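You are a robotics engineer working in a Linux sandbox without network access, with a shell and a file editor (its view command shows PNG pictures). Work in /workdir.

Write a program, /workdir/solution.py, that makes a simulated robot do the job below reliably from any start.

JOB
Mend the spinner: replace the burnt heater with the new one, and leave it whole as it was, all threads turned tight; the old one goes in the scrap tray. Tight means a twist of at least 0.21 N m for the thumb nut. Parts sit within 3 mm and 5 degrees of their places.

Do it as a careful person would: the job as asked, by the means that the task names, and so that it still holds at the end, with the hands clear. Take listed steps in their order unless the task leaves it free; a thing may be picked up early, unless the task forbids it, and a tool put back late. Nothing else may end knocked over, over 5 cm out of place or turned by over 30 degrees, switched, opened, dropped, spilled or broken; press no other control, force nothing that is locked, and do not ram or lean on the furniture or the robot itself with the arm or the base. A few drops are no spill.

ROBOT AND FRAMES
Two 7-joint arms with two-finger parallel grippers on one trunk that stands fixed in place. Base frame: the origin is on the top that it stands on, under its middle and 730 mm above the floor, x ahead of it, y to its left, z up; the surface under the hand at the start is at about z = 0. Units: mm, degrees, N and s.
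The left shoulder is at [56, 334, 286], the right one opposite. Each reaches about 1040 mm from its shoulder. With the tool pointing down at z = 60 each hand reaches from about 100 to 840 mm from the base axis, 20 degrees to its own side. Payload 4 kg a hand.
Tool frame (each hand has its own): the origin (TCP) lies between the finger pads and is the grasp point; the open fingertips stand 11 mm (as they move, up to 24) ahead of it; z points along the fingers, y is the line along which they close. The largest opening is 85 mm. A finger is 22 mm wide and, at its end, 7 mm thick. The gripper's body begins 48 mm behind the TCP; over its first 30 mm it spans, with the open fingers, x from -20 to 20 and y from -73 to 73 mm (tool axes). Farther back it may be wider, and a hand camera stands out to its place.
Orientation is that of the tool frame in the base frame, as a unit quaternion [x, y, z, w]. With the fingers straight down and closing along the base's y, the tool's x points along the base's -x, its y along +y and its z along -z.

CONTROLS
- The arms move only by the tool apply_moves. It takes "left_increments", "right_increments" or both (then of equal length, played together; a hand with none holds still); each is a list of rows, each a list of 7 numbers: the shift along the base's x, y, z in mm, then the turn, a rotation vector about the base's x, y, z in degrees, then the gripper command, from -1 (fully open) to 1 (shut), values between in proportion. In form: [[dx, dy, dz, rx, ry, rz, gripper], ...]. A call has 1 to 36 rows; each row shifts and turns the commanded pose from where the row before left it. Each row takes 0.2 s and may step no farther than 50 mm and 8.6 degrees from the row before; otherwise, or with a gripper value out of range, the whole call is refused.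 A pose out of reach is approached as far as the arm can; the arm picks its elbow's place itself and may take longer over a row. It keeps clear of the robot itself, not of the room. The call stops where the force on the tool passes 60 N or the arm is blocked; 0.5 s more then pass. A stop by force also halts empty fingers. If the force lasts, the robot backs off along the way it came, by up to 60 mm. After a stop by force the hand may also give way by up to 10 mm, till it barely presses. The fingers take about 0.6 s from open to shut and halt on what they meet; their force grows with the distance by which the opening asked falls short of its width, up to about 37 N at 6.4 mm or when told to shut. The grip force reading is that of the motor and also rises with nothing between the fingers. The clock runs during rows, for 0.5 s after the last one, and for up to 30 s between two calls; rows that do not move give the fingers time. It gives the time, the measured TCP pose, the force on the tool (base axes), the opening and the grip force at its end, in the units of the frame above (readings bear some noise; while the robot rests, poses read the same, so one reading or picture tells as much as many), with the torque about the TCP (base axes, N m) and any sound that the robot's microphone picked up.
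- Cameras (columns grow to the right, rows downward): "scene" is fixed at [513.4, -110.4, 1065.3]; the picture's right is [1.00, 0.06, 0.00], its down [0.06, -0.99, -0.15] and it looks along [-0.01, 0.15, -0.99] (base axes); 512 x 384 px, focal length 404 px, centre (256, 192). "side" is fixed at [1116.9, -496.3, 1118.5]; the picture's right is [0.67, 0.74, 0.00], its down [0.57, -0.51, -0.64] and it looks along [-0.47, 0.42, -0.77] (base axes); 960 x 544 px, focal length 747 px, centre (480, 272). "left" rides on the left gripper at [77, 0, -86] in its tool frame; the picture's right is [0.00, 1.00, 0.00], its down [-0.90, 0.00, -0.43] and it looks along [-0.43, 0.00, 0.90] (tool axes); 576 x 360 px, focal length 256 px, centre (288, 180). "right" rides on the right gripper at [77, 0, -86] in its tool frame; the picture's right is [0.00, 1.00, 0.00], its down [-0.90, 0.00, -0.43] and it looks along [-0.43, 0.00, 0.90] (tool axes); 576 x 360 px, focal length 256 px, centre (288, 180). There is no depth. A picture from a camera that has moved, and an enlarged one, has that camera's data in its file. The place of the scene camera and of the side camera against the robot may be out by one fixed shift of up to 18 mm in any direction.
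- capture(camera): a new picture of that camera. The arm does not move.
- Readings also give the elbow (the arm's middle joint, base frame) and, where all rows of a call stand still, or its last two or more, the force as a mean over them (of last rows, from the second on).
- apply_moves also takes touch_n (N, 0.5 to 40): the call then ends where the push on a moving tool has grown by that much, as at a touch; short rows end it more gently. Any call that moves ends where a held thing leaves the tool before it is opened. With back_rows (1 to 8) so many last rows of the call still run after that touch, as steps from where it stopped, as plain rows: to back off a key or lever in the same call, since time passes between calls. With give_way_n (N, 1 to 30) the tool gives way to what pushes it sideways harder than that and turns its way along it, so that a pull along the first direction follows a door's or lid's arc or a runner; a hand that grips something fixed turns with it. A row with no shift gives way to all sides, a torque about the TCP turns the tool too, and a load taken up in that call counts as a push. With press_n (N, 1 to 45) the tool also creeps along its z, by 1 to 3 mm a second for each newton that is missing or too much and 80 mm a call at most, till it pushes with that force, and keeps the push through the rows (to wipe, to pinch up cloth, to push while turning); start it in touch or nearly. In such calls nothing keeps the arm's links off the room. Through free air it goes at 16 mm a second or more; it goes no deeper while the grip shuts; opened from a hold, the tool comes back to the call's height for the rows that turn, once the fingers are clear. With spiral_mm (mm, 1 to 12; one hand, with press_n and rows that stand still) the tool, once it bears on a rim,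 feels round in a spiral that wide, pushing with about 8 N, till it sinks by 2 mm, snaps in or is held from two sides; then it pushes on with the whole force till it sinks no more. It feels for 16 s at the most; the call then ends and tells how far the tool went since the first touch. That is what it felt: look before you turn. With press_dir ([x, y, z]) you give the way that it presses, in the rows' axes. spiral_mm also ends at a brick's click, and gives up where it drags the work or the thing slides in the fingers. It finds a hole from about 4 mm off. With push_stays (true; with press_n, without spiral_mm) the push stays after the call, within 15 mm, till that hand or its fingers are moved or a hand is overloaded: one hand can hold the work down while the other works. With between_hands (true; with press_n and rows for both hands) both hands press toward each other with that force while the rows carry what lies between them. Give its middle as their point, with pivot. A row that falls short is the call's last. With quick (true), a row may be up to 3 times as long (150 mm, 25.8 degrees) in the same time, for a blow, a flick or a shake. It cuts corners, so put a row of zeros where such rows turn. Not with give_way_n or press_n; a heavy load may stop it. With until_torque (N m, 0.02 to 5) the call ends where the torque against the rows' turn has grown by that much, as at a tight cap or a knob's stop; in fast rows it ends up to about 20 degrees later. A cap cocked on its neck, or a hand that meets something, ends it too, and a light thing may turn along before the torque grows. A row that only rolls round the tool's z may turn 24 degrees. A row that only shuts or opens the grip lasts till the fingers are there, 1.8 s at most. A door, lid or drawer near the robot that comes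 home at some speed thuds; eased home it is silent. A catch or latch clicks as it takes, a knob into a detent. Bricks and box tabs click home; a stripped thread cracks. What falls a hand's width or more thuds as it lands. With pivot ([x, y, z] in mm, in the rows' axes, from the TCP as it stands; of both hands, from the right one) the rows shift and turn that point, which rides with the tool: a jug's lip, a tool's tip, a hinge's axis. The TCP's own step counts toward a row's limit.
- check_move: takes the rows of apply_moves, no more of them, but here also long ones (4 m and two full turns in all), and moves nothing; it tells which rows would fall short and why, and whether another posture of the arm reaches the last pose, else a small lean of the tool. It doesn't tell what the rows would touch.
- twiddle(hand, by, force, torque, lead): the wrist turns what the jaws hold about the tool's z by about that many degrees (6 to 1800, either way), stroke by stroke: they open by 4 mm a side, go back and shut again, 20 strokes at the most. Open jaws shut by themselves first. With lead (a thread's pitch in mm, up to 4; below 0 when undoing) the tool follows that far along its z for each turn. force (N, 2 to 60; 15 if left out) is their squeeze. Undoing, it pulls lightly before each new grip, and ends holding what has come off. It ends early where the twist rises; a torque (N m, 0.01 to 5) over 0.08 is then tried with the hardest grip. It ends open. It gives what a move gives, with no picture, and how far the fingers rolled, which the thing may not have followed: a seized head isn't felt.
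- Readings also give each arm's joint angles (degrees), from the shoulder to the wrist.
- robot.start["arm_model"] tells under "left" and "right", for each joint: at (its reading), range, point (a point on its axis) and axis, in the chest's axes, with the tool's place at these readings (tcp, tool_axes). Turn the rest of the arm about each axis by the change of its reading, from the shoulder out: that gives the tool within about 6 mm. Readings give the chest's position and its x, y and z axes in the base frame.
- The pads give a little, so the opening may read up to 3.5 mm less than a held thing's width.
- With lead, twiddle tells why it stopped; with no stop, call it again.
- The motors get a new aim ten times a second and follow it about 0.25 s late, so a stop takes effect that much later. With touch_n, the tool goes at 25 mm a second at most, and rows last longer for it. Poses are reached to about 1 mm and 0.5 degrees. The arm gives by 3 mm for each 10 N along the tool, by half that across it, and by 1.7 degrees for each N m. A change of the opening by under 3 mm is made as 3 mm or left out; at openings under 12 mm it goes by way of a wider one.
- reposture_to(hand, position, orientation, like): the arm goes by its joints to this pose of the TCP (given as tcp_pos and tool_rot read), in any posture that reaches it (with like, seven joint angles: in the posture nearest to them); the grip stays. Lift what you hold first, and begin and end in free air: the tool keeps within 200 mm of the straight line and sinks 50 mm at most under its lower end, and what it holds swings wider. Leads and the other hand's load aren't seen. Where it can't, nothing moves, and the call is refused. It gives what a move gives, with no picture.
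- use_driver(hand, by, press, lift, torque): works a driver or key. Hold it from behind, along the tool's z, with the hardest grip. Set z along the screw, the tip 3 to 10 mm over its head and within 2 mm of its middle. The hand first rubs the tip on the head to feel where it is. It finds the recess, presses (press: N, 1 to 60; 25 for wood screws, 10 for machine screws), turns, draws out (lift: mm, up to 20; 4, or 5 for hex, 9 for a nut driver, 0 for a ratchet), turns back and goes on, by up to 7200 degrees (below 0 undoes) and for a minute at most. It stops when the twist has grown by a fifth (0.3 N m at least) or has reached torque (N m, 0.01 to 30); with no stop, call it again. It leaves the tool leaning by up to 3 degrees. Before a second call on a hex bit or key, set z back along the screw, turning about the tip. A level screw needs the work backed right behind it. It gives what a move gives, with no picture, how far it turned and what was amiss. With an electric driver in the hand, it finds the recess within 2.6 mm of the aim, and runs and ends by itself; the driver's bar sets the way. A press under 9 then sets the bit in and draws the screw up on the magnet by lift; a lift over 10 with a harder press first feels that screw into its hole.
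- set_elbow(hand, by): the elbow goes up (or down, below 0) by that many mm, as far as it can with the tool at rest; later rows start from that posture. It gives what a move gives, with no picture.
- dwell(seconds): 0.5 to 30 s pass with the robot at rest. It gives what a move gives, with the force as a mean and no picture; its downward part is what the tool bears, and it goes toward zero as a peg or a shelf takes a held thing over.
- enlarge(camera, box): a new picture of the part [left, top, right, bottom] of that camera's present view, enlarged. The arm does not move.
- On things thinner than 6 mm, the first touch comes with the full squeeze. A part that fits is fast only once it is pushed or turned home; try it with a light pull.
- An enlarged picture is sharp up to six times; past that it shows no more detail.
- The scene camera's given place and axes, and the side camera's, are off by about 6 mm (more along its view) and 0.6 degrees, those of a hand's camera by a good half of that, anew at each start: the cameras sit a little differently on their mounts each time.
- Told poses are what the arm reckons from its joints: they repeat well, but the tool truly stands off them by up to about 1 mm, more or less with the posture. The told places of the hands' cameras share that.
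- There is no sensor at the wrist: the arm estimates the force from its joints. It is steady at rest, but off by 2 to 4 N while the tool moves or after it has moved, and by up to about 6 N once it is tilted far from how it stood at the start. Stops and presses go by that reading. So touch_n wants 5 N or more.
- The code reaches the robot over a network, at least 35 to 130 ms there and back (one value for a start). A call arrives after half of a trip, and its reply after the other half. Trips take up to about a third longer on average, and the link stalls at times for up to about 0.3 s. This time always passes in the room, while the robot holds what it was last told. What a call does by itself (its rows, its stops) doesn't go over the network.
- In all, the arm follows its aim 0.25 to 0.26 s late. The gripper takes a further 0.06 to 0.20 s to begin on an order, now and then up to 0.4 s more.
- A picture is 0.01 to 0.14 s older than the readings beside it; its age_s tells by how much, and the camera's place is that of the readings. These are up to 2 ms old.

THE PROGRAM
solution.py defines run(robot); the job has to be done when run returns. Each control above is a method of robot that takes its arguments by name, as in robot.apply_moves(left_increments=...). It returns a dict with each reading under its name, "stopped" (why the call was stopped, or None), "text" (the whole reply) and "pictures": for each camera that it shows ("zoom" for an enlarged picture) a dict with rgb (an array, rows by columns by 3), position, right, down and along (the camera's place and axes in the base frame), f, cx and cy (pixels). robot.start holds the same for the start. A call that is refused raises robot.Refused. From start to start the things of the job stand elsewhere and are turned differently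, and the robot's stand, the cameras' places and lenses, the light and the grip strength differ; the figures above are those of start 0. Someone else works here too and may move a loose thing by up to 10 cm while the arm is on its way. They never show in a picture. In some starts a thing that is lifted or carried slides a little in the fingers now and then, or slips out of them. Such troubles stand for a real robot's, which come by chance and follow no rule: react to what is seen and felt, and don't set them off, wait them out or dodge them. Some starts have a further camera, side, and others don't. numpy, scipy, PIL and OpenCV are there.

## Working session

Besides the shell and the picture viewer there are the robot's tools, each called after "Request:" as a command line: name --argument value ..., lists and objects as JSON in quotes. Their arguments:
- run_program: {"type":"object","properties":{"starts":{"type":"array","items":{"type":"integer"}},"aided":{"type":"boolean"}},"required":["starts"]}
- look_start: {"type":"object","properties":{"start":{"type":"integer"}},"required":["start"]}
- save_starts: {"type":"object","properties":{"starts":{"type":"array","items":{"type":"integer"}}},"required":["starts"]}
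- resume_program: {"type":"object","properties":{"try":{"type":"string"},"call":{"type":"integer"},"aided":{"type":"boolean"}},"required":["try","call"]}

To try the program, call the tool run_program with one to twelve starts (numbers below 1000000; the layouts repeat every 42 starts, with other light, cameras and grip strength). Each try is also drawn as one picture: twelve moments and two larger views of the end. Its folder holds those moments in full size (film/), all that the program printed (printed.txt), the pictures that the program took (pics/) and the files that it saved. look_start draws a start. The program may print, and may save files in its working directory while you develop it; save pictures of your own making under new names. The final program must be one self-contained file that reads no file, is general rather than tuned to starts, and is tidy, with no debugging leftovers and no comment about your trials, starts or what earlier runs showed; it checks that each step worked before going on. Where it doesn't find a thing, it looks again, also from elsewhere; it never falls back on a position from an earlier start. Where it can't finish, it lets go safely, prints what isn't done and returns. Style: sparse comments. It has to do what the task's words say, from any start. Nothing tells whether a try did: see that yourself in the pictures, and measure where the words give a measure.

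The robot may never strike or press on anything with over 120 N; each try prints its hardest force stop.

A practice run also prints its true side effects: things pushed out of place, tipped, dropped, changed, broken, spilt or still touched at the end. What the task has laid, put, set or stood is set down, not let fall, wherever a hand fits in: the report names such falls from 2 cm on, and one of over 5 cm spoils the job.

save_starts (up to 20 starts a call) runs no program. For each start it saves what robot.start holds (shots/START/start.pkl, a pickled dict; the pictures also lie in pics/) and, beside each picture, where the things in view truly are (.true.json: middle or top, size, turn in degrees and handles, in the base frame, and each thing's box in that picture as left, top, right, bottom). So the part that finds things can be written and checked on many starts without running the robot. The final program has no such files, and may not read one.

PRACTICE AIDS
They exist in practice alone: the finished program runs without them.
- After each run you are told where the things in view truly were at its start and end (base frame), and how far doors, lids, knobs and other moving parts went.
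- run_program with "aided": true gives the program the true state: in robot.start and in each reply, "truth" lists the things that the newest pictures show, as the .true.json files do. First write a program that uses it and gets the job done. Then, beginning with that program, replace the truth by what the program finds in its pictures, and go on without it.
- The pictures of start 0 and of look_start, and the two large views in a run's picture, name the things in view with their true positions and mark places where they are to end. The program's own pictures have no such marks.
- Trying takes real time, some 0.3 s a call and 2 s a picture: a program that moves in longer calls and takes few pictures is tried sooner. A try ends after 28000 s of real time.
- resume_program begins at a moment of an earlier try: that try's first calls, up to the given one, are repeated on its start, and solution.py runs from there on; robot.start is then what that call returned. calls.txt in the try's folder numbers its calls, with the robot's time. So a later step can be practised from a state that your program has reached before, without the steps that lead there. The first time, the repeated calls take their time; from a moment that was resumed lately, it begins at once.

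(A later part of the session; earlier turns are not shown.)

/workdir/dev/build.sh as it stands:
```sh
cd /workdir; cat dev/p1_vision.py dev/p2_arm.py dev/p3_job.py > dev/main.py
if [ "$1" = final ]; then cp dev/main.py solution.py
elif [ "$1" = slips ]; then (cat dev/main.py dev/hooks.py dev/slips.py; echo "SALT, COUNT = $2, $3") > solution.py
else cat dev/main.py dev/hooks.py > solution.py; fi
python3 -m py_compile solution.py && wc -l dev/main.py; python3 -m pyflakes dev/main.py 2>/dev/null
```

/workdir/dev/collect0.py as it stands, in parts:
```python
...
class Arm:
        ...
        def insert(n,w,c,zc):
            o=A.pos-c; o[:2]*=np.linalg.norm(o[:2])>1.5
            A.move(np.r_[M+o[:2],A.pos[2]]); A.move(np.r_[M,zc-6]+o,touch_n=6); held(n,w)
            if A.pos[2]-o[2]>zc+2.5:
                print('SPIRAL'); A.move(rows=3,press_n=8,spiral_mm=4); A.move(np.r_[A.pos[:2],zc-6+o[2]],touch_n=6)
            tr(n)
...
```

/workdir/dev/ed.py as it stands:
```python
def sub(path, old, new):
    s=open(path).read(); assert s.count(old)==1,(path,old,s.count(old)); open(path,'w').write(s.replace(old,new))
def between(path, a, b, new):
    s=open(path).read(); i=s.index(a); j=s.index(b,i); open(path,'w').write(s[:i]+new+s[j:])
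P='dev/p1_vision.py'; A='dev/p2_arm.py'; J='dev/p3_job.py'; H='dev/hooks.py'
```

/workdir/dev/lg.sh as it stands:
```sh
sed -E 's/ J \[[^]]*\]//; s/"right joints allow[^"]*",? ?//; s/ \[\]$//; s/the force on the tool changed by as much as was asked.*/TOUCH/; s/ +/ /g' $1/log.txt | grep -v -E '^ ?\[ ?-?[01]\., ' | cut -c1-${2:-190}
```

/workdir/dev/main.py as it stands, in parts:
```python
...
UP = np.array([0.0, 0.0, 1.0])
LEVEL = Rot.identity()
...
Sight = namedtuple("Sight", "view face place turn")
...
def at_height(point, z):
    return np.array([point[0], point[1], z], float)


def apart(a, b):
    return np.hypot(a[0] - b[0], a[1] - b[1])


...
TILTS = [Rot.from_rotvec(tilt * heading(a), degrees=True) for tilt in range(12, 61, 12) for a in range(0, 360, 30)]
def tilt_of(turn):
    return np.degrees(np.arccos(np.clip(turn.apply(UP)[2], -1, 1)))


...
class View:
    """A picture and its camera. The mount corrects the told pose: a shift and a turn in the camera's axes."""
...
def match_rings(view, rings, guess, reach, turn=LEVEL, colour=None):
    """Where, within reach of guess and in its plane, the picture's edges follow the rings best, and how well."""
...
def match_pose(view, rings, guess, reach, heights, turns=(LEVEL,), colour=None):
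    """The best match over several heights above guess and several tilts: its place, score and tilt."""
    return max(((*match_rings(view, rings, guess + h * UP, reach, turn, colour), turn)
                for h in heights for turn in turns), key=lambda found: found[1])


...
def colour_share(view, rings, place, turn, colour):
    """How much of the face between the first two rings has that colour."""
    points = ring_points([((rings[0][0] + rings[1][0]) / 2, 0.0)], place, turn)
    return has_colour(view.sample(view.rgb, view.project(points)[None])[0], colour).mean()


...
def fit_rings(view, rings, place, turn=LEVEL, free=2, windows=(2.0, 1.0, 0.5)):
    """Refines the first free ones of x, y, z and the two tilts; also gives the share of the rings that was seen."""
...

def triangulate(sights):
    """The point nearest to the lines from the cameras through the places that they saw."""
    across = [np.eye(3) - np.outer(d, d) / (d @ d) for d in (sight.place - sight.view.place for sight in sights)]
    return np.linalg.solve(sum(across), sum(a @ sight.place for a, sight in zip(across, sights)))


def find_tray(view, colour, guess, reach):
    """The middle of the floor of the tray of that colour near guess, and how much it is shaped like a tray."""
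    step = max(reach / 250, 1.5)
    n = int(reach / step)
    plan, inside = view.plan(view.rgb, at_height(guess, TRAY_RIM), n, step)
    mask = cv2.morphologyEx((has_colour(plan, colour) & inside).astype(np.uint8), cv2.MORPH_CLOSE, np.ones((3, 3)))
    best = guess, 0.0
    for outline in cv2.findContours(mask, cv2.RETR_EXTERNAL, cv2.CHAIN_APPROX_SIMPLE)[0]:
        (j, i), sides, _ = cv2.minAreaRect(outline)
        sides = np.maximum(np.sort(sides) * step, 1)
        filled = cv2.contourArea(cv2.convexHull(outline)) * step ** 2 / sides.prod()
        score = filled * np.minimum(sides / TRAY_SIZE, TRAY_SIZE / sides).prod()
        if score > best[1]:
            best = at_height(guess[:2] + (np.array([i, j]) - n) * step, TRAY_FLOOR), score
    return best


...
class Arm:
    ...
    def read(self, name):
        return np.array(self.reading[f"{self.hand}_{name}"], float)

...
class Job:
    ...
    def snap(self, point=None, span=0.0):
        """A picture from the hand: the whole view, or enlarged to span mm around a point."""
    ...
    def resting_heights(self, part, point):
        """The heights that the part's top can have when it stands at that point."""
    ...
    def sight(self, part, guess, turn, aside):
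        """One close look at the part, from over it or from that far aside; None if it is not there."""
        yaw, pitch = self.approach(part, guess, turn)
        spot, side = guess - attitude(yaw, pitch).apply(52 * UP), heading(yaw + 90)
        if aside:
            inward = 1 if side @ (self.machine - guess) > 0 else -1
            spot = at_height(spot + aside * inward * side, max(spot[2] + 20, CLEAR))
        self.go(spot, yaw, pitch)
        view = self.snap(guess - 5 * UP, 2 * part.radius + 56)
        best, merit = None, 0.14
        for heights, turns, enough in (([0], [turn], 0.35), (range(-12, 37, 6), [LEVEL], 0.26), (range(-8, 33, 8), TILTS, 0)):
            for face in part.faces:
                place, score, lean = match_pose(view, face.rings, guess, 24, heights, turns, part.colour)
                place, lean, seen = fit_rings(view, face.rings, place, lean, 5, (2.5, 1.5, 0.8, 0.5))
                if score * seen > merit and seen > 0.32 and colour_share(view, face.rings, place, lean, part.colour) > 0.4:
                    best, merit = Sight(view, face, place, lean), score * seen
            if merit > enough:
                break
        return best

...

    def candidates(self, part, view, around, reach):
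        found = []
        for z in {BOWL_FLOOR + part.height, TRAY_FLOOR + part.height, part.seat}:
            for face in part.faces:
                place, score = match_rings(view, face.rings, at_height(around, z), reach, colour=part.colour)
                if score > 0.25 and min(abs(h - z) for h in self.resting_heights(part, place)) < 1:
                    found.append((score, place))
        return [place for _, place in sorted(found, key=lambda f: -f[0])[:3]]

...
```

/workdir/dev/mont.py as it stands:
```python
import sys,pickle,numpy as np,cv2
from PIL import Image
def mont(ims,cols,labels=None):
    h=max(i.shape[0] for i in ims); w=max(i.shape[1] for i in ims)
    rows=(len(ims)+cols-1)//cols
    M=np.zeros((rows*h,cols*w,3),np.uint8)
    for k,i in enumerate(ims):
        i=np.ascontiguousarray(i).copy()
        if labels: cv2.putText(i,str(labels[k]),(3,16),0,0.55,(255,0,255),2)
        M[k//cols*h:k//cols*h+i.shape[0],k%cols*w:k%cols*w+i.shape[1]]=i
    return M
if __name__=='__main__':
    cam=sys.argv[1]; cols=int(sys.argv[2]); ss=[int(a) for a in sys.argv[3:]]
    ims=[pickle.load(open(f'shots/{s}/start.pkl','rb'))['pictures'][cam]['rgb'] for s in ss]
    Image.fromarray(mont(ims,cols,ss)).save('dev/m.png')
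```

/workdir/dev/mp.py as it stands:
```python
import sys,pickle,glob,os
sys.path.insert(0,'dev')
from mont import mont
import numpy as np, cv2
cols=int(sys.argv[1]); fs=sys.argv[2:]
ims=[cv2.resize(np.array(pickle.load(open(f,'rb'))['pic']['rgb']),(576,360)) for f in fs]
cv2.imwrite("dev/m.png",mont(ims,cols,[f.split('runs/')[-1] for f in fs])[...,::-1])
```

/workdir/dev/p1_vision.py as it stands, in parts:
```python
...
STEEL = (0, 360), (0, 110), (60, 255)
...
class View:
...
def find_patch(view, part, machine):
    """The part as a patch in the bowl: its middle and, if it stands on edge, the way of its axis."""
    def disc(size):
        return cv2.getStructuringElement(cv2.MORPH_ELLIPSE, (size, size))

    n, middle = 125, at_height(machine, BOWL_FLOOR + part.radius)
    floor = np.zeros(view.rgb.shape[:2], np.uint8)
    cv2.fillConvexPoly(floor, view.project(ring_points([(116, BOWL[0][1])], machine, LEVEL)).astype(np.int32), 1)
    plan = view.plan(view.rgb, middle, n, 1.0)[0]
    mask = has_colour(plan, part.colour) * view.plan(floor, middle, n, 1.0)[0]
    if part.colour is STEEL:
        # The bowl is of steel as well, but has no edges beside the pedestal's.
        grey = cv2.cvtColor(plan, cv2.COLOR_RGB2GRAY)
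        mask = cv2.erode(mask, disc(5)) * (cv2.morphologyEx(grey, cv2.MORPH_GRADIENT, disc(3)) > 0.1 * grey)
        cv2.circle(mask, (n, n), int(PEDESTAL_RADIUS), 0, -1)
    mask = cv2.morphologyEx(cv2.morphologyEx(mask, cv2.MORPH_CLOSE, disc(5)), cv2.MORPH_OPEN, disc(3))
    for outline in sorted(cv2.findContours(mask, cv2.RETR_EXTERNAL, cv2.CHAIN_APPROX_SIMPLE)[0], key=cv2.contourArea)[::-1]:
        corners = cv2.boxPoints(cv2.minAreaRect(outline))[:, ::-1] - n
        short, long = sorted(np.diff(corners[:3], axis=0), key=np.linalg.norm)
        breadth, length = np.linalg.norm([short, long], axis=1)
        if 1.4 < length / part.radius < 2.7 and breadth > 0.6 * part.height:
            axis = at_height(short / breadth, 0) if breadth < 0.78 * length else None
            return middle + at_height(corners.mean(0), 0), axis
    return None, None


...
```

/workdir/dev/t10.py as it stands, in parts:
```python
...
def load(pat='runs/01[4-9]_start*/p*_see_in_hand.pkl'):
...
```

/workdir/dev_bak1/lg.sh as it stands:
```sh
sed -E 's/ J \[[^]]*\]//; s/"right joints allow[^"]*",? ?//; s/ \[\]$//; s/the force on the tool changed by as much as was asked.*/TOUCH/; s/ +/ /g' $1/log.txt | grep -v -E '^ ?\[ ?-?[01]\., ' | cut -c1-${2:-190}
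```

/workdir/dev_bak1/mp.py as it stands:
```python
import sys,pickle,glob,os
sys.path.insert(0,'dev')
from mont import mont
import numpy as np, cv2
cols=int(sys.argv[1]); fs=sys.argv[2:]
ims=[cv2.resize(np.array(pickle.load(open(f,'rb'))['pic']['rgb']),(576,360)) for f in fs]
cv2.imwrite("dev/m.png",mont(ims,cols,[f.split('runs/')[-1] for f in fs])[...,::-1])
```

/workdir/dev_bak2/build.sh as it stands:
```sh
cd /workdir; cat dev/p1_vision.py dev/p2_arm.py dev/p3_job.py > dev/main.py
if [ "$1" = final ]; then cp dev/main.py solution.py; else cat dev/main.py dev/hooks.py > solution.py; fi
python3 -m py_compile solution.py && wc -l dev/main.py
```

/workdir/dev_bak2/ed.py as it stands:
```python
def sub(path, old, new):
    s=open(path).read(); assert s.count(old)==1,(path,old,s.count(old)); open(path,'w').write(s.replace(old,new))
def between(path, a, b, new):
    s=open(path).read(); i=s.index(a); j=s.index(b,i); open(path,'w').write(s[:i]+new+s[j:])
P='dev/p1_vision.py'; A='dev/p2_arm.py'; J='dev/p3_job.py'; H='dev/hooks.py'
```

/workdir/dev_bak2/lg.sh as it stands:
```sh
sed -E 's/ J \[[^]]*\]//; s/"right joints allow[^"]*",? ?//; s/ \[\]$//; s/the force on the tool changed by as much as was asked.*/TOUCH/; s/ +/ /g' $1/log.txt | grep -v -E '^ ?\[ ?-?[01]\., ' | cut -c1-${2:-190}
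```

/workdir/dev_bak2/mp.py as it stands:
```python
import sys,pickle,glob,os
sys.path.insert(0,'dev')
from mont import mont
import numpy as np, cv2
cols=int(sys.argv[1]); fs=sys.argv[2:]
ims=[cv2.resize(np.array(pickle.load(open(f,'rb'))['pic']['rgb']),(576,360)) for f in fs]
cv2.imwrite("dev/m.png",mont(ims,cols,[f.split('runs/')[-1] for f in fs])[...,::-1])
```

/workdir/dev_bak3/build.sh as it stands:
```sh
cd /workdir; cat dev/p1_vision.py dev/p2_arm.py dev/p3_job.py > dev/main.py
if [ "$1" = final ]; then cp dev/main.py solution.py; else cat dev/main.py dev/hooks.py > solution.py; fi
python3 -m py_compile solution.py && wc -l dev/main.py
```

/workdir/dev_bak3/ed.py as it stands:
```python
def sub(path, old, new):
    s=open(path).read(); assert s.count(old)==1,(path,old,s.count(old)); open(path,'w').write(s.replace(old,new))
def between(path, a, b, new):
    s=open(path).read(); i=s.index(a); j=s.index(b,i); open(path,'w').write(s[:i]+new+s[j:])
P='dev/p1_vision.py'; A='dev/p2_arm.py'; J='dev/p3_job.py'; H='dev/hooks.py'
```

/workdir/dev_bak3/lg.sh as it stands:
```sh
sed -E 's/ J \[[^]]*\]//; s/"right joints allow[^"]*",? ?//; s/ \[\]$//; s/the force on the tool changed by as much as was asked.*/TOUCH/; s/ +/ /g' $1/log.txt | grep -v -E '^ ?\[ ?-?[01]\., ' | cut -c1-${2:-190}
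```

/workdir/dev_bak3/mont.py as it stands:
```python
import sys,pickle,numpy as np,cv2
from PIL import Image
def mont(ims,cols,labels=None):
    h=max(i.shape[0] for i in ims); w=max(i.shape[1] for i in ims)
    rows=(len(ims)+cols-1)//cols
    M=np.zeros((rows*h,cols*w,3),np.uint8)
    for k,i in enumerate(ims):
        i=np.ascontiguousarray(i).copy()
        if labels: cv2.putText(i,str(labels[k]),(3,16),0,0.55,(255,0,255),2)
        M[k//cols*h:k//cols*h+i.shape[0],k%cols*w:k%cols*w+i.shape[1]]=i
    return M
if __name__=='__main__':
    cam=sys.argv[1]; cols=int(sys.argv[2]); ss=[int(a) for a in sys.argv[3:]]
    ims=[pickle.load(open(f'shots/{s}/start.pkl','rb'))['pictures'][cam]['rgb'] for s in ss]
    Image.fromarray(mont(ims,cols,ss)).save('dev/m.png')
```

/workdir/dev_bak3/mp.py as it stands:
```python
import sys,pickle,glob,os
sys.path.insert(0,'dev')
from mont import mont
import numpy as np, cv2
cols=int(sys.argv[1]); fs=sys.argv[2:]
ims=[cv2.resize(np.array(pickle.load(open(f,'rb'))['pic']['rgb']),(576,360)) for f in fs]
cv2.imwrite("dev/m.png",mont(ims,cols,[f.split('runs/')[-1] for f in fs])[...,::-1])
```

```bash
cd /workdir && sed -n '/> turn_over/,/< turn_over/p' runs/023_start6/log.txt | grep -v '^ *\. ' | sed -E 's/"(right|left) joints allow[^"]*",? ?//; s/ +/ /g' | cut -c1-250; sh dev/lg.sh runs/023_start4 170 | sed -n '/> is_seated lid/,/< is_seated/p' | head -40
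```

```text
 > turn_over thumb nut
 > see_in_hand
 pic 17 {'camera': 'right', 'box': [179, 164, 398, 301]}
 < see_in_hand (True, ([-0.3, 0.2, 9.2]), '0.0', 'TRUE', (([ 0.7, -1. , 8.9]), (180, 'age', 0)))
 #94 t231 appl 7[ 0. 0. 279.8 0. 0. 0. ] g1.00 -> [470.7, 72.9, 399.9] F [0.5, -1.0, -3.2] Mz 0.02 w 27.5 40.4 J [ 40 42 -16 28 11 110 41] []
 #95 t235 repo -> [449.6, -0.1, 400.4] F [-1.0, -1.8, -2.1] Mz -0.01 w 27.3 39.7 J [ 40 29 0 51 0 100 0] 
 #96 t239 appl 17[ 0.2 -9.1 -0.1 83.8 -38.8 38.5] g1.00 -> [449.9, -9.4, 400.0] F [0.6, 1.7, -4.5] Mz -0.5 w 27.3 39.7 J [-17 32 -26 114 -87 76 144] []
 #97 t241 LEFTappl 1[0. 0. 0. 0. 0. 0.] g-0.02 -> [290.3, 490.3, 420.2] F [0.0, -1.8, 0.9] Mz -0.03 w 44.0 0.0 J [ 67 -30 59 91 26 104 175] []
 #98 t250 LEFTrepo -> [449.7, 256.2, 399.8] F [-0.2, 0.1, 2.3] Mz -0.03 w 44.0 0.0 J [ 0 12 -13 76 3 92 -2] 
 #99 t254 LEFTappl 16[ 0.3 -140.2 0.2 -89.8 8.6 8.3] g-0.02 -> [450.5, 115.4, 400.1] F [0.3, 1.1, -4.2] Mz -0.21 w 44.0 0.1 J [-28 32 -21 112 -75 88 51] []
 #100 t258 LEFTappl 18[ -0.5 -89.4 -0.1 0. 0. 0. ] g-0.02 {'touch_n': 8} -> [449.6, 25.8, 399.9] F [-0.2, 1.9, -4.0] Mz -0.2 w 44.0 0.0 J [-19 32 -25 114 -84 78 53] []
 #101 t260 LEFTappl 1[0. 0. 0. 0. 0. 0.] g1.00 -> [449.7, 26.0, 400.1] F [0.0, 1.6, -3.6] Mz -0.24 w 27.3 40.0 J [-19 32 -25 114 -84 78 53] []
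 #102 t261 appl 1[0. 0. 0. 0. 0. 0.] g-1.00 -> [449.8, -9.2, 399.9] F [0.6, 1.2, -3.9] Mz -0.46 w 85.3 0.1 J [-17 32 -26 114 -87 76 144] []
 #103 t263 appl 6[ -0.5 -90. -0.4 0. 0. 0. ] g-1.00 -> [449.7, -99.6, 398.8] F [0.0, 3.2, -4.7] Mz -0.48 w 85.3 0.1 J [-28 32 -22 113 -77 86 142] []
 #104 t271 repo -> [289.6, -461.6, 419.8] F [0.6, -1.8, -1.5] Mz -0.02 w 85.3 0.0 J [-41 -6 -10 92 -1 95 2] 
 #105 t275 LEFTappl 34[ 25.2 -7.9 0. -178.8 48.4 -188.3] g1.00 -> [462.5, 29.7, 402.7] F [2.8, -1.6, -3.7] Mz 0.04 w 26.7 40.1 J [ 24 113 -131 39 -29 118 10] ['left hand out of reach, approached as far as the arm can: row 14 (row 14: joint 3, 6 at it
 > set_down [549.7 32.6 49. ] -168.92569655495305
 #106 t276 LEFTappl 24[ 87.2 2.9 -242.7 -120.5 38.8 -127.1] g1.00 -> [465.7, 36.7, 404.9] F [3.1, -1.2, -2.8] Mz -0.02 w 26.7 39.7 J [ 24 114 -134 39 -27 118 9] ['left hand out of reach, approached as far as the arm can: row 1 (row 1: joint 3, 6 at i
 #107 t277 LEFTappl 30[ 84. -4.1 -284.9 -119.5 37.3 -127.5] g1.00 {'touch_n': 12} -> [469.1, 42.0, 406.4] F [2.3, -1.3, -2.2] Mz 0.1 w 26.7 40.1 J [ 24 114 -139 38 -24 118 8] ['left hand out of reach, approached as far as the arm can: row 1 (row 1: j
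 > lower [549.7 32.6 66. ]
 #108 t278 LEFTappl 36[ 41.4 -4.8 -174.5 -55.4 -50.5 -0.2] g1.00 {'touch_n': 6} -> [471.8, 47.8, 408.5] F [2.1, -0.8, -2.8] Mz 0.02 w 26.7 39.5 J [ 25 114 -141 38 -23 118 7] ['the left upper arm leant on something, up to 65 N', 'stops so far: 4', 'st
 < lower 349.7542220835446
 #109 t278 LEFTappl 1[ 0. 0. 40. 0. 0. 0.] g1.00 -> [471.1, 47.5, 449.8] F [2.4, -3.1, -3.7] Mz -0.01 w 26.7 39.8 J [ 24 112 -141 41 -25 113 8] ['stops so far: 4']
 < set_down False
 > withdraw
 > set_down [549.7 32.6 49. ] -168.92569655495305
 #110 t280 LEFTappl 24[ 77.9 -15.2 -288.5 -117.7 34.5 -129. ] g1.00 -> [475.7, 51.1, 444.6] F [3.1, -0.7, -2.5] Mz 0.22 w 26.7 39.4 J [ 29 111 -150 36 -22 117 4] ['the left upper arm leant on something, up to 64 N', 'hardest press of base, trunk or a
 #111 t280 LEFTappl 34[ 74. -18.5 -324.6 -113.3 33.6 -126.9] g1.00 {'touch_n': 12} -> [475.9, 52.9, 446.5] F [2.5, -1.3, -1.5] Mz -0.02 w 26.7 40.2 J [ 29 110 -152 36 -20 117 3] ['left hand out of reach, approached as far as the arm can: row 1 (row 1
 > lower [549.7 32.6 66. ]
 #112 t281 LEFTappl 36[ 34.1 -9.3 -175.2 -46.6 -45.6 -0.1] g1.00 {'touch_n': 6} -> [476.5, 55.2, 447.1] F [3.3, -1.8, -2.2] Mz 0.05 w 26.7 40.1 J [ 30 110 -154 36 -20 117 3] ['the left upper arm leant on something, up to 82 N', 'hardest press of base
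 < lower 388.03776365189253
 #113 t282 LEFTappl 1[ 0. 0. 40. 0. 0. 0.] g1.00 -> [476.8, 55.3, 486.5] F [3.3, -2.1, -2.3] Mz 0.09 w 26.7 39.7 J [ 29 108 -153 37 -21 113 3] ['hardest press of base, trunk or arm so far: 32 N', 'stops so far: 7']
 < set_down False
 #114 t284 LEFTappl 36[ 0. 0. -178.9 0. 0. 0. ] g1.00 {'touch_n': 6} -> [476.8, 55.3, 446.7] F [4.7, -1.5, -1.7] Mz 0.15 w 26.7 39.8 J [ 30 110 -154 36 -20 117 3] ['the left upper arm leant on something, up to 60 N', 'hardest press of base, trunk or 
 > release
 #115 t286 LEFTappl 1[0. 0. 0. 0. 0. 0.] g-0.02 -> [476.8, 55.4, 446.8] F [4.7, -1.4, -1.2] Mz 0.15 w 44.0 0.0 J [ 30 110 -154 36 -20 117 3] ['heard: thud', 'hardest press of base, trunk or arm so far: 32 N', 'stops so far: 8']
 #116 t287 LEFTappl 3[ 0. 0. 45. 0. 0. 0.] g-0.02 -> [476.8, 55.5, 491.6] F [4.1, -1.0, -2.7] Mz 0.18 w 44.0 0.1 J [ 29 107 -153 37 -21 113 3] ['hardest press of base, trunk or arm so far: 32 N', 'stops so far: 8']
 < release None
 #117 t288 LEFTappl 1[0. 0. 0. 0. 0. 0.] g-1.00 -> [476.6, 55.6, 491.8] F [2.3, -1.3, -3.3] Mz 0.09 w 85.3 0.2 J [ 29 107 -153 37 -21 113 3] ['hardest press of base, trunk or arm so far: 32 N', 'stops so far: 8']
 #118 t289 LEFTappl 1[0. 0. 0. 0. 0. 0.] g-1.00 -> [476.6, 55.6, 491.8] F [2.4, -1.3, -3.3] Mz 0.09 w 85.3 0.1 J [ 29 107 -153 37 -21 113 3] ['hardest press of base, trunk or arm so far: 32 N', 'stops so far: 8']
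 < withdraw None
 #119 t298 LEFTrepo -> [289.5, 461.7, 419.8] F [0.8, -2.3, 1.0] Mz -0.03 w 85.3 0.1 J [-5 -8 21 93 3 94 -4] ['hardest press of base, trunk or arm so far: 32 N', 'stops so far: 8']
 < turn_over None
 > is_seated lid 105.0
 > locate lid
 #283 t550 appl 1[0. 0. 0. 0. 0. 0.] g-1.00 -> [267.1, -135.7, 159.0] F [-0.8, 1.3, -0.3] Mz -0.02 w 84.8 0.1
 > measure lid [ 267.5 -135.9 105. ]
 #284 t552 appl 3[-68. 72.7 18.3 0. 0. 0. ] g-1.00 -> [198.8, -63.0, 177.2] F [-3.0, -0.6, 0.8] Mz 0.01 w 84.8 0.0
 pic 43 {'camera': 'right', 'box': [301, 99, 554, 257]}
 . match_pose 1 [ 267.5 -135.9 105. ] 0.67 tilt 0
 . fit_rings [ 267.2 -131.1 110.1] tilt 3.5 seen 0.56
 . match_pose 1 [ 268.8 -127.5 105. ] 0.30 tilt 0
 . fit_rings [ 267.6 -127.4 104.1] tilt 4.3 seen 0.23
 #287 t555 appl 6[ 68.1 -68.2 -15. 0. 0. 45.8] g-1.00 -> [267.6, -131.4, 161.7] F [-2.4, 1.9, 2.7] Mz 0.09 w 84.8 0.0
 pic 44 {'camera': 'right', 'box': [148, 104, 429, 279]}
 . match_pose 1 [ 267.2 -133. 110.2] 0.57 tilt 3
 . fit_rings [ 267.5 -134.5 107.4] tilt 1.5 seen 0.67
 . match_pose 1 [ 269.1 -121.5 109.7] 0.37 tilt 3
 . fit_rings [ 269.1 -123.3 104.4] tilt 11.4 seen 0.29
 . triangulate [ 267.6 -137.5 102. ]
 < measure ((([ 267.6, -137.5, 102. ]), 'tilt 1.5'), 'TRUE', (([ 267., -136., 105.]), 0, 'age', 0))
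 < locate 
 < is_seated False
 > is_seated lid 105.0
 > locate lid
 #312 t584 appl 1[0. 0. 0. 0. 0. 0.] g-1.00 -> [266.4, -137.4, 156.5] F [-3.4, 2.3, -0.2] Mz 0.07 w 84.8 0.1
 > measure lid [ 267.5 -135.8 105. ]
 #313 t584 appl 1[0. 0. 3.5 0. 0. 0. ] g-1.00 -> [266.5, -137.3, 159.6] F [-3.4, 2.8, 0.5] Mz 0.01 w 84.8 0.1
 #314 t586 appl 3[-67.1 74.4 17.1 -0.2 -0.2 0. ] g-1.00 -> [199.0, -62.7, 177.0] F [-1.3, -1.1, 1.6] Mz 0.09 w 84.8 0.1
 pic 49 {'camera': 'right', 'box': [301, 99, 554, 257]}
 . match_pose 1 [ 267.5 -136.4 105. ] 0.66 tilt 0
 . fit_rings [ 267.5 -131.7 109.9] tilt 3.2 seen 0.47
 . match_pose 1 [ 268.8 -128.1 105. ] 0.31 tilt 0
 . fit_rings [ 267.7 -128. 103.5] tilt 4.6 seen 0.21
 . match_pose 9 [ 267.5 -136.4 105. ] 0.66 tilt 0
 . fit_rings [ 267.5 -131.7 109.9] tilt 3.2 seen 0.47
 . match_pose 9 [ 267.5 -136.4 93. ] 0.33 tilt 0
 . fit_rings [ 267.4 -135.5 93.2] tilt 0.1 seen 0.27
 #317 t589 appl 6[ 68.4 -68.9 -15.1 0. 0. 45.6] g-1.00 -> [267.7, -131.8, 162.5] F [-3.9, 1.6, 0.2] Mz 0.17 w 84.8 0.1
 pic 50 {'camera': 'right', 'box': [149, 104, 429, 279]}
 . match_pose 1 [ 268.1 -133. 109.9] 0.61 tilt 3
 . fit_rings [ 267.8 -134.6 107.8] tilt 1.4 seen 0.69
 . match_pose 1 [ 269.4 -122.1 109.6] 0.36 tilt 3
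```

```bash
cd /workdir && sh dev/lg.sh runs/023_start7 170 | sed -n '/DROP/,$p' | grep -v -E 'match_pose|fit_rings' | head -70
```

```text
 !!DROP burnt heater r 25
 #119 t262 appl 1[0. 0. 0. 0. 0. 0.] g-0.47 -> [356.7, -174.2, 160.0] F [0.4, 0.7, 1.3] Mz 0.01 w 62.4 0.1
 #120 t264 appl 1[0. 0. 0. 0. 0. 0.] g1.00 -> [356.7, -174.2, 159.9] F [0.3, 0.6, 1.4] Mz 0.0 w 0.0 31.4
 !!EXC set_down Slipped('the burnt heater slipped out of the fingers')
 !!EXC scrap_old Slipped('the burnt heater slipped out of the fingers')
 > scrap_old
 > see_tray scrap tray
 #122 t268 appl 9[ 227. -191.6 124. 0. 0. -33.1] g1.00 -> [583.2, -366.3, 283.1] F [-0.3, 0.6, -0.7] Mz -0.08 w 0.0 31.7
 pic 21 {'camera': 'right'}
 . find_tray [ 623.2 -367.9 4. ] 0.98
 < see_tray (([ 623.2, -367.9, 4. ]), 'TRUE', ([ 623., -368., 11.]))
 > pick burnt heater 0
 > locate burnt heater False
 #125 t271 appl 1[0. 0. 0. 0. 0. 0.] g-1.00 -> [582.7, -365.5, 284.2] F [0.6, 0.2, -0.2] Mz -0.07 w 84.8 0.0
 > measure burnt heater [ 356.4 -173.9 75. ]
 #126 t274 appl 10[-197.3 287.3 -123.8 0. 0. -13.4] g-1.00 -> [386.1, -78.4, 160.0] F [-0.1, -0.1, -1.2] Mz 0.08 w 84.8 0.0
 pic 22 {'camera': 'right', 'box': [305, 93, 547, 244]}
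 #129 t294 appl 3[-29.7 -95.5 0. 0. 0. 0. ] g-1.00 -> [356.8, -174.6, 160.6] F [0.2, 0.4, 0.5] Mz 0.08 w 84.8 0.0
 #130 t296 appl 4[ -0.1 0.2 -33.1 0. 0. 0. ] g-1.00 {'touch_n': 12} -> [356.4, -174.2, 126.7] F [0.0, 0.3, 0.5] Mz 0.1 w 84.8 0.0
 pic 23 {'camera': 'right', 'box': [148, 99, 435, 279]}
 < measure (None, 'TRUE', (([ 328., -248., 90.]), 90, 'age', 0))
 > see_machine
 #133 t317 appl 1[ 0. 0. 33. 0. 0. 0.] g-1.00 -> [356.0, -174.4, 159.3] F [0.2, 1.1, -0.7] Mz -0.11 w 84.8 0.0
 #134 t318 appl 1[-20.1 15.2 0.2 0. 0. 0. ] g-1.00 -> [336.0, -158.5, 160.4] F [0.2, -0.7, -0.7] Mz 0.02 w 84.8 0.0
 pic 24 {'camera': 'right'}
 . match_rings [ 336.2 -158.8 0. ] 0.60
 < see_machine (([ 336.1, -158.9, 0. ]), '', 'TRUE', ([ 336., -159., 58.]))
 #137 t321 appl 6[-34. -21.2 188.9 0. 0. 49. ] g-1.00 -> [302.0, -179.2, 348.5] F [0.8, 0.4, -0.4] Mz 0.04 w 84.8 0.2
 pic 25 {'camera': 'right', 'box': [63, 0, 516, 283]}
 . find_patch (array([ 327.8, -246.6, 77. ]), array([-0.8, 0.6, 0. ]))
 > topple burnt heater [ 327.8 -246.6 77. ] [-0.8 0.6 0. ] 0
 #140 t323 appl 1[0. 0. 0. 0. 0. 0.] g1.00 -> [302.2, -179.7, 348.4] F [0.3, 0.0, -0.4] Mz -0.01 w 0.0 34.4
 #141 t326 appl 6[ 48.9 -84.2 -188.9 0. 0. 21.4] g1.00 -> [351.3, -263.9, 160.3] F [-0.4, 0.6, 0.6] Mz -0.05 w 0.0 34.5
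 #142 t326 appl 1[-0.1 -0.1 -7.3 0. 0. 0. ] g1.00 -> [350.8, -264.1, 153.4] F [-0.2, -0.9, 0.6] Mz 0.04 w 0.0 34.4
 #143 t328 appl 8[ 0.1 0.1 -35.1 0. 0. 0. ] g1.00 {'touch_n': 8} -> [351.4, -264.0, 118.3] F [-0.7, 0.2, 0.9] Mz 0.15 w 0.0 34.6
 #144 t331 appl 11[-41.1 30.8 2. 0. 0. 0. ] g1.00 {'touch_n': 10} -> [310.5, -233.0, 120.1] F [0.4, -0.8, 0.2] Mz 0.08 w 0.0 34.7
 #145 t332 appl 1[ 4.8 -3.6 0. 0. 0. 0. ] g1.00 -> [314.8, -236.5, 119.9] F [-0.1, -0.4, 0.7] Mz 0.1 w 0.0 35.0
 #146 t333 appl 2[ 0. 0. 50. 0. 0. 0.] g1.00 -> [314.8, -236.9, 170.0] F [0.6, 0.7, -0.4] Mz -0.01 w 0.0 34.9
 #147 t334 appl 1[0. 0. 0. 0. 0. 0.] g-1.00 -> [315.0, -236.9, 169.8] F [0.2, -0.2, -0.9] Mz -0.07 w 84.8 0.2
 < topple None
 #148 t336 appl 5[-12.7 56.8 179. 0. 0. -21.4] g-1.00 -> [301.8, -179.8, 349.1] F [1.2, -0.7, -0.5] Mz -0.09 w 84.8 0.1
 pic 26 {'camera': 'right', 'box': [63, 0, 516, 283]}
 . find_patch (None, None)
 #151 t338 appl 4[ 54.2 6. -119. 0. 0. -4. ] g-1.00 -> [356.3, -174.0, 229.3] F [-0.2, 0.8, 0.2] Mz 0.04 w 84.8 0.1
 pic 27 {'camera': 'right'}
 . match_rings [ 412.3 -154. 75. ] 0.12
 . match_rings [ 412.3 -154. 84. ] 0.13
 . match_rings [ 265.5 -226.1 30. ] 0.13
 #154 t344 appl 11[ 0. 0. 100.2 0. 0. 90. ] g-1.00 -> [356.6, -173.8, 330.8] F [-0.3, 0.6, -0.9] Mz -0.08 w 84.8 0.1
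 pic 28 {'camera': 'right'}
 . match_rings [ 403.3 -154.9 75. ] 0.17
 . match_rings [ 402.3 -153.9 84. ] 0.18
 . match_rings [ 336.3 -164.9 30. ] 0.16
 #157 t351 appl 22[ -0.1 0. -0.2 0. 0. -180. ] g-1.00 -> [356.3, -174.0, 330.1] F [0.3, 1.2, 0.2] Mz 0.06 w 84.8 0.0
 pic 29 {'camera': 'right'}
 . match_rings [177.3 77.1 75. ] 0.20
 . match_rings [182.3 69.1 84. ] 0.19
 . match_rings [ 282.3 -204.9 30. ] 0.15
 > see_machine
 pic 30 {'camera': 'right'}
 . match_rings [ 336.1 -155.9 0. ] 0.92
 < see_machine (([ 336.3, -158.8, 0. ]), '', 'TRUE', ([ 336., -159., 58.]))
 #162 t358 appl 12[-54. -5.9 19. 0. 0. 94. ] g-1.00 -> [302.4, -179.8, 348.8] F [0.6, 0.4, -0.7] Mz 0.05 w 84.8 0.0
 pic 31 {'camera': 'right', 'box': [63, 0, 516, 283]}
 . find_patch (None, None)
 pic 32 {'camera': 'scene'}
 pic 33 {'camera': 'side'}
 . match_rings [171. 115.6 75. ] 0.24
 . match_rings [174.6 113.8 84. ] 0.24
 . match_rings [154.8 126.4 30. ] 0.24
```

```bash
cd /workdir && python3 dev/mp.py 2 runs/023_start7/p025*.pkl runs/023_start7/p026*.pkl runs/023_start4/p043*.pkl runs/023_start4/p044*.pkl
```

```text
(no output)
```

View /workdir/dev/m.png

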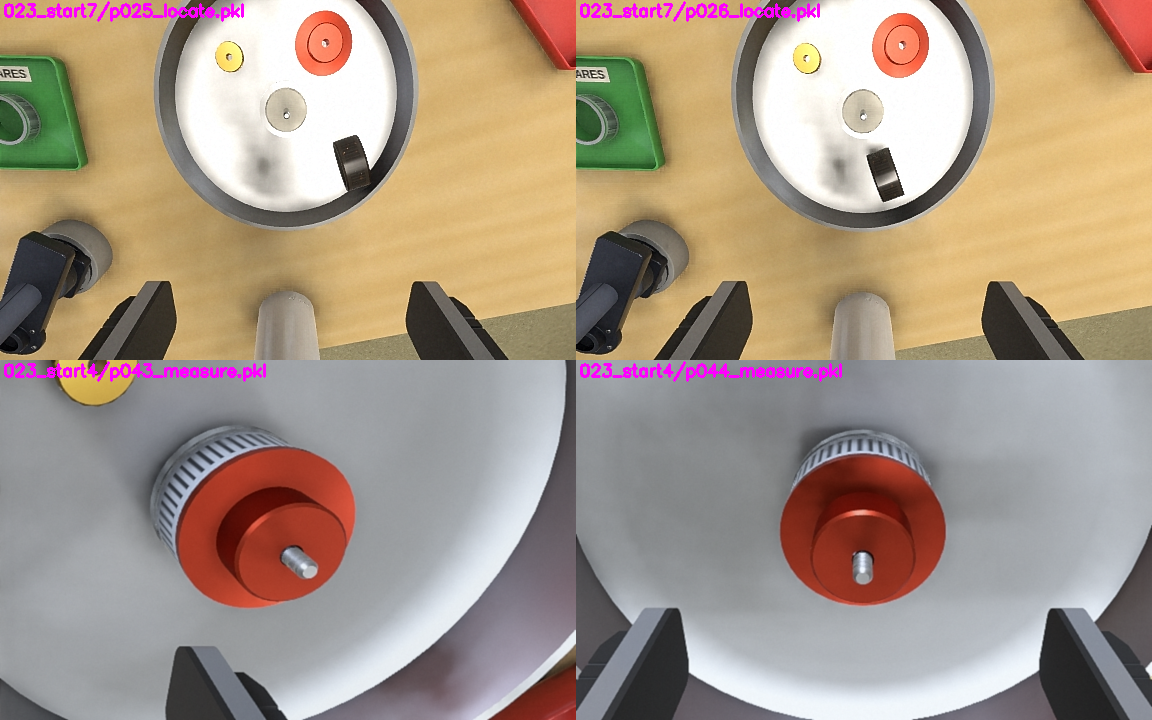

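```bash
cd /workdir && cp -r dev dev_bak4 && python3 - <<'E'
exec(open('dev/ed.py').read())
# pure recognition
between(J,"        view = self.snap(guess - 5 * UP, 2 * part.radius + 56)","    def candidates(self",'''        return recognise(self.snap(guess - 5 * UP, 2 * part.radius + 56), part, guess, turn)

    def measure(self, part, guess):
        """Finds the part's place and side from two close looks, and gives its tilt; None if it is not there."""
        sights, turn = [], LEVEL
        for aside in (100, 0, -100):
            sight = self.sight(part, guess, turn, aside) if len(sights) < 2 and (sights or aside >= 0) else None
            if sight:
                sights.append(sight)
                guess, turn = sight.place, sight.turn
        if len(sights) < 2 or sights[0].face is not sights[1].face:
            return None
        place = triangulate(sights)
        heights = self.resting_heights(part, place)
        if max(np.linalg.norm(place - sight.place) for sight in sights) > 12 or place[2] < min(heights) - 6:
            return None
        level = standing_place(sights, at_height(place, min(heights, key=lambda z: abs(z - place[2]))))
        part.upside_down = sights[0].face is not part.faces[0]
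        part.place = place if level is None else level
        return turn if level is None else LEVEL

''')
sub(P,'''def triangulate(sights):''','''def recognise(view, part, guess, turn):
    """The part near guess in a close picture: as expected, else at another height, else tilted. None if absent."""
    best, merit = None, 0.14
    for heights, turns, enough in (([0], [turn], 0.35), (range(-12, 37, 6), [LEVEL], 0.26), (range(-8, 33, 8), TILTS, 0)):
        for face in part.faces:
            place, score, lean = match_pose(view, face.rings, guess, 24, heights, turns, part.colour)
            place, lean, seen = fit_rings(view, face.rings, place, lean, 5, (2.5, 1.5, 0.8, 0.5))
            if score * seen > merit and seen > 0.32 and colour_share(view, face.rings, place, lean, part.colour) > 0.4:
                best, merit = Sight(view, face, place, lean), score * seen
        if merit > enough:
            break
    return best


def triangulate(sights):''')
sub(P,'''def find_tray(view''','''def standing_place(sights, guess):
    """The part's place, if both sights agree that it stands level at the height of guess; else None."""
    if min(tilt_of(sight.turn) for sight in sights) > 5:
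        return None
    level = []
    for view, face, _, _ in sorted(sights, key=lambda sight: np.linalg.norm(sight.view.place - guess)):
        place, _ = match_rings(view, face.rings, guess, 10)
        level.append(Sight(view, face, fit_rings(view, face.rings, place, windows=(1.5, 0.8, 0.5))[0], LEVEL))
    return level[0].place if abs(triangulate(level)[2] - guess[2]) < 2.2 else None


def find_tray(view''')
E
sh dev/build.sh; cat dev/t15.py; cat > dev/t18.py <<'E'
import sys,glob,pickle,re,os,numpy as np
sys.path.insert(0,'dev')
from main import *
import main
from multiprocessing import Pool
np.set_printoptions(precision=1,suppress=True,linewidth=200)
class R: start={'arm_model':{h:{'point':[[56,0,0]]} for h in('left','right')},'chest position':[0,0,286],**{h+'_'+k:v for h in('left','right') for k,v in dict(gripper_width=85,tcp_pos=[300,0,0],tool_rot=[0,1,0,0]).items()},'left_joint angles':[0]*7,'right_joint angles':[0]*7}
job=Job(R); PARTS={p.name:p for p in job.parts}; N={'lid':'spinner lid'}
def cases(d):
    L=open(d+'/log.txt').read().split('\n'); out=[]; cur=None
    for l in L:
        s=l.strip()
        m=re.match(r'> measure (.*?) \[(.*)\]',s)
        if m: cur=[m[1],np.array(m[2].split(),float),[]]
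        elif cur and s.startswith('pic'): cur[2].append(int(s.split()[1]))
        elif cur and s.startswith('< measure'):
            if len(cur[2])==2 and 'None' not in s: out.append((d,*cur))
            cur=None
    return out
def one(c):
    d,name,guess,pics=c; part=PARTS[name]; sights=[]; turn=LEVEL
    for n in pics:
        D=pickle.load(open('%s/p%03d_measure.pkl'%(d,n),'rb')); v=View(D['pic'],D['mount'],D['shift']); job.machine=D['machine']
        s=recognise(v,part,guess,turn)
        if not s: return d,pics,name,None
        sights.append(s); guess,turn=s.place,s.turn
    t=[t for t in D['truth'] if t['name']==N.get(name,name)]
    if not t: return d,pics,name,None
    t=t[0]; c=np.array(t['centre'])+part.height/2*UP
    p=triangulate(sights); z=min(job.resting_heights(part,p),key=lambda z:abs(z-p[2]))
    lv=[]
    for view, face, _, _ in sights:
        place, _ = match_rings(view, face.rings, at_height(p,z), 10)
        lv.append(Sight(view, face, fit_rings(view, face.rings, place, windows=(1.5, 0.8, 0.5))[0], LEVEL))
    return d,pics,name,(t.get('tilt',0),p[2]-z,triangulate(lv)[2]-z,min(tilt_of(s.turn) for s in sights),c[2]-z,apart(lv[1].place,c))
if __name__=='__main__':
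    C=[c for d in sorted(glob.glob('runs/01[5-9]_start*')+glob.glob('runs/02*_start*')) if os.path.exists(d+'/log.txt') for c in cases(d)]
    print(len(C)); r=Pool(os.cpu_count()).map(one,C,4); pickle.dump(r,open('dev/t18.pkl','wb'))
    for name in PARTS:
        a=np.array([x[3] for x in r if x[2]==name and x[3] and x[3][0] in (0,180) and abs(x[3][4])<1.1]); print(name,len(a),'none',sum(1 for x in r if x[2]==name and not x[3])); print(np.percentile(a[:,[1,2,3,5]],[0,2,50,98,100],axis=0).T)
    for x in r:
        if x[3] and (x[3][0] not in (0,180) or abs(x[3][4])>=1.1 or abs(x[3][2])>1.6): print(x[:3],np.array(x[3]))
E
nproc; time OMP_NUM_THREADS=1 python3 dev/t18.py
```

```text
1107 dev/main.py
import sys,pickle,glob
sys.path.insert(0,'dev')
from main import *
from mont import mont
np.set_printoptions(precision=1,suppress=True,linewidth=200)
def find_patch(view, colour, radius, machine, dbg):
    step, n = 1.0, 130
    middle = at_height(machine, BOWL_FLOOR + radius)
    plan, _ = view.plan(view.rgb, middle, n, step)
    floor = cv2.fillConvexPoly(np.zeros(view.rgb.shape[:2], np.uint8), view.project(ring_points([(117, 58)], machine, LEVEL)).astype(np.int32), 1)
    mask = has_colour(plan, colour) & (view.plan(floor, middle, n, step)[0] > 0)
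    if colour is STEEL:
        grey=cv2.cvtColor(plan,cv2.COLOR_RGB2GRAY)
        mask = (cv2.morphologyEx(grey, cv2.MORPH_BLACKHAT, np.ones((4, 4))) > 0.1*grey) & (view.plan(floor, middle, n, step)[0] > 0)
    raw=mask
    disc=lambda k:cv2.getStructuringElement(cv2.MORPH_ELLIPSE,(k,k))
    mask = cv2.morphologyEx(mask.astype(np.uint8), cv2.MORPH_CLOSE, disc(5))
    mask = cv2.morphologyEx(mask, cv2.MORPH_OPEN, disc(7 if colour is STEEL else 3))
    im=plan.copy(); im[mask>0]=(im[mask>0]*0.5+[0,127,0]).astype(np.uint8)
    dbg.append(np.hstack([plan,im]))
    cs=cv2.findContours(mask, cv2.RETR_EXTERNAL, cv2.CHAIN_APPROX_SIMPLE)[0]
    return [(np.round(cv2.minAreaRect(c)[1]).tolist()) for c in cs if cv2.contourArea(c)>150]
C={'thumb':(BRASS,13.5),'lid':(LID_RED,29),'burnt':(SOOT,28),'new':(STEEL,28)}
dbg=[];lab=[]
for s,tag in [(0,'thumb'),(3,'thumb'),(4,'thumb'),(1,'lid'),(8,'lid'),(8,'burnt'),(1,'burnt'),(29,'burnt'),(0,'new'),(29,'new'),(30,'new'),(4,'new'),(7,'new'),(12,'new'),(1,'new'),(3,'new')]:
    f=glob.glob(f'runs/018_start{s}/p*_wide_{tag}.pkl')[0]; d=pickle.load(open(f,'rb')); v=View(d['pic'],d['mount'],d['shift'])
    print(s,tag,find_patch(v,*C[tag],d['machine'],dbg)); lab.append(f'{s} {tag}')
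cv2.imwrite('dev/m.png',mont(dbg,4,lab)[...,::-1])
2
493
thumb nut 136 none 0
[[-0.6 -0.4  0.3  1.7  2.2]
 [-0.6 -0.5  0.3  1.7  2.1]
 [ 0.   0.1  0.5  2.2  2.4]
 [ 0.1  0.1  0.5  1.6  1.8]]
lid 155 none 0
[[-3.  -1.   0.3  0.9  1.8]
 [-1.1 -0.6  0.2  0.9  1.7]
 [ 0.   0.   0.3  0.7  1.5]
 [ 0.   0.1  0.5  1.8  2.2]]
burnt heater 74 none 2
[[-0.7 -0.1  0.6  1.3  1.4]
 [-0.6 -0.1  0.5  1.3  1.4]
 [ 0.1  0.1  0.4  1.8  3.6]
 [ 0.   0.   0.5  1.6  1.8]]
new heater 112 none 1
[[-1.5 -0.8  0.5  1.6  3.3]
 [-1.6 -0.7  0.4  1.7  5. ]
 [ 0.   0.   0.1  0.7  0.8]
 [ 0.   0.1  0.6  1.6  1.8]]
('runs/015_start22', [21, 22], 'new heater') [0.  1.7 5.  0.1 0.  0.8]
('runs/015_start27', [21, 22], 'new heater') [ 0.  -1.5 -1.6  0.   0.   0.6]
('runs/015_start38', [21, 22], 'new heater') [0.  3.3 3.5 0.4 0.  0.1]
('runs/017_start21', [26, 27], 'new heater') [0.  1.7 1.7 0.1 0.  0.6]
('runs/019_start35', [40, 41], 'thumb nut') [0.  1.6 1.6 0.5 0.5 0.2]
('runs/019_start36', [41, 42], 'thumb nut') [0.  2.  1.8 1.3 0.5 0.7]
('runs/019_start36', [43, 44], 'thumb nut') [ 0.   2.2  2.1  1.2 -0.5  0.5]
('runs/019_start41', [33, 34], 'lid') [0.  1.8 1.7 0.  0.  1.4]
('runs/019_start41', [39, 40], 'thumb nut') [0.  1.9 1.9 2.2 0.5 1.4]
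('runs/020_start2', [22, 23], 'burnt heater') [21.  10.2  8.1 20.6 11.   2.7]
('runs/020_start3', [30, 31], 'new heater') [170.    5.    3.8  10.1   5.    5.8]
('runs/021_start2', [22, 23], 'burnt heater') [ 20.   10.5 -21.5  20.3  11.    2.5]
('runs/021_start2', [40, 41], 'lid') [5.  1.8 1.7 4.7 2.  0.3]
('runs/021_start5', [22, 23], 'burnt heater') [ 20.   10.2 -18.6  20.1  11.    2.4]
('runs/021_start5', [30, 31], 'new heater') [10.   4.8  6.1  7.2  5.   3.6]
('runs/021_start8', [25, 26], 'new heater') [ 20.   15.7 -12.5  22.2  11.   10.4]
('runs/023_start0', [30, 31], 'burnt heater') [11.   4.6  1.4 11.1  5.   2.1]
('runs/023_start10', [34, 35], 'lid') [ 39.    9.4 -12.2  39.2  12.    1.3]
('runs/023_start10', [43, 44], 'burnt heater') [ 35.   11.8 -19.5  34.9  13.    6.6]
('runs/023_start11', [29, 30], 'burnt heater') [11.   4.9  2.9 10.4  5.   5.8]
('runs/023_start4', [31, 32], 'new heater') [21.   5.5  9.4 20.4  9.   3.5]
('runs/023_start8', [29, 30], 'new heater') [19.  14.5 13.9 19.2  8.   4.2]
real	7m56.646s
user	14m24.216s
sys	0m55.658s
```

```bash
cd /workdir && python3 - <<'E'
exec(open('dev/ed.py').read())
sub(P,"for sight in sights) > 5:\n        return None\n    level","for sight in sights) > 4:\n        return None\n    level")
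sub(P,"guess[2]) < 2.2 else None","guess[2]) < 3 else None")
sub(P,"cv2.MORPH_CLOSE, disc(5)), cv2.MORPH_OPEN, disc(3))","cv2.MORPH_CLOSE, disc(5 if part.colour is STEEL else 13)), cv2.MORPH_OPEN, disc(3))")
E
sh dev/build.sh; cat > dev/t19.py <<'E'
import sys,pickle,glob,re
sys.path.insert(0,'dev')
from t18 import *
cs=[]
for f in sorted(glob.glob('runs/018_start*/p*_wide_*.pkl')):
    tag=f.split('_')[-1][:-4]; cs.append((f,[p for p in job.parts if p.name.startswith(tag)][0]))
for d in sorted(glob.glob('runs/02[13]_start*')):
    name=None; n=None
    for l in open(d+'/log.txt'):
        s=l.strip()
        if s.startswith('> locate'): name=re.sub(' (False|True)','',s[9:])
        if s.startswith('pic'): n=int(s.split()[1])
        if s.startswith('. find_patch'): cs.append(('%s/p%03d_locate.pkl'%(d,n),PARTS[name]))
good=0
for f,part in cs:
    D=pickle.load(open(f,'rb')); v=View(D['pic'],D['mount'],D['shift'])
    t=[t for t in D['truth'] if t['name']==N.get(part.name,part.name)]
    m,a=find_patch(v,part,D['machine'])
    if not t or apart(t[0]['centre'],D['machine'])>120:
        if m is not None: print('FALSE',f,part.name,m)
        continue
    t=t[0]; edge=65<t.get('tilt',0)<115
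    if m is None or apart(m,t['centre'])>9 or edge!=(a is not None): print(f[5:],part.name,t['centre'],t.get('tilt'),'r%.0f'%apart(t['centre'],D['machine']),m,a)
    else: good+=1
print(good,len(cs))
E
python3 dev/t19.py
```

```text
1107 dev/main.py
018_start29/p029_wide_new.pkl new heater [448.0, -175.0, 76.0] 90 r89 [ 447.7 -175.4   77. ] None
018_start3/p020_wide_lid.pkl lid [389.0, -66.0, 62.0] 0 r65 [399.1 -61.2  78. ] None
018_start30/p014_wide_thumb.pkl thumb nut [557.0, 35.0, 58.0] 0 r95 None None
018_start32/p029_wide_new.pkl new heater [293.0, -135.0, 66.0] 10 r56 None None
018_start4/p039_wide_new.pkl new heater [246.0, -174.0, 75.0] 32 r44 [ 233.2 -177.4   77. ] [0.8 0.5 0. ]
018_start7/p033_wide_new.pkl new heater [338.0, -144.0, 73.0] 20 r15 [ 356.2 -212.2   77. ] None
FALSE runs/018_start8/p032_wide_new.pkl new heater [395.3 -25.7  77. ]
FALSE runs/018_start9/p026_wide_burnt.pkl burnt heater [ 534.5 -123.7   77. ]
FALSE runs/018_start9/p031_wide_new.pkl new heater [449.5 -28.8  77. ]
021_start6/p021_locate.pkl lid [559.0, 24.0, 62.0] 180 r84 None None
023_start0/p028_locate.pkl burnt heater [510.0, 21.0, 67.0] 11 r63 [507.5  30.8  77. ] [-0.3  1.   0. ]
023_start10/p021_locate.pkl lid [402.0, -221.0, 62.0] 180 r87 [ 410.3 -219.1   78. ] [-0.3  1.   0. ]
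023_start10/p022_locate.pkl lid [402.0, -221.0, 62.0] 180 r87 [ 410.3 -219.1   78. ] [-0.3  1.   0. ]
023_start10/p023_locate.pkl lid [402.0, -221.0, 62.0] 180 r87 [ 409.1 -219.7   78. ] [-0.2  1.   0. ]
023_start10/p024_locate.pkl lid [402.0, -221.0, 62.0] 180 r87 [ 410.3 -218.9   78. ] [-0.3  1.   0. ]
023_start10/p025_locate.pkl lid [402.0, -221.0, 62.0] 180 r87 [ 410.1 -219.5   78. ] [-0.2  1.   0. ]Traceback (most recent call last):
  File "/workdir/dev/t19.py", line 16, in <module>
    D=pickle.load(open(f,'rb')); v=View(D['pic'],D['mount'],D['shift'])
                  ~~~~^^^^^^^^
FileNotFoundError: [Errno 2] No such file or directory: 'runs/023_start10/p056_locate.pkl'
```

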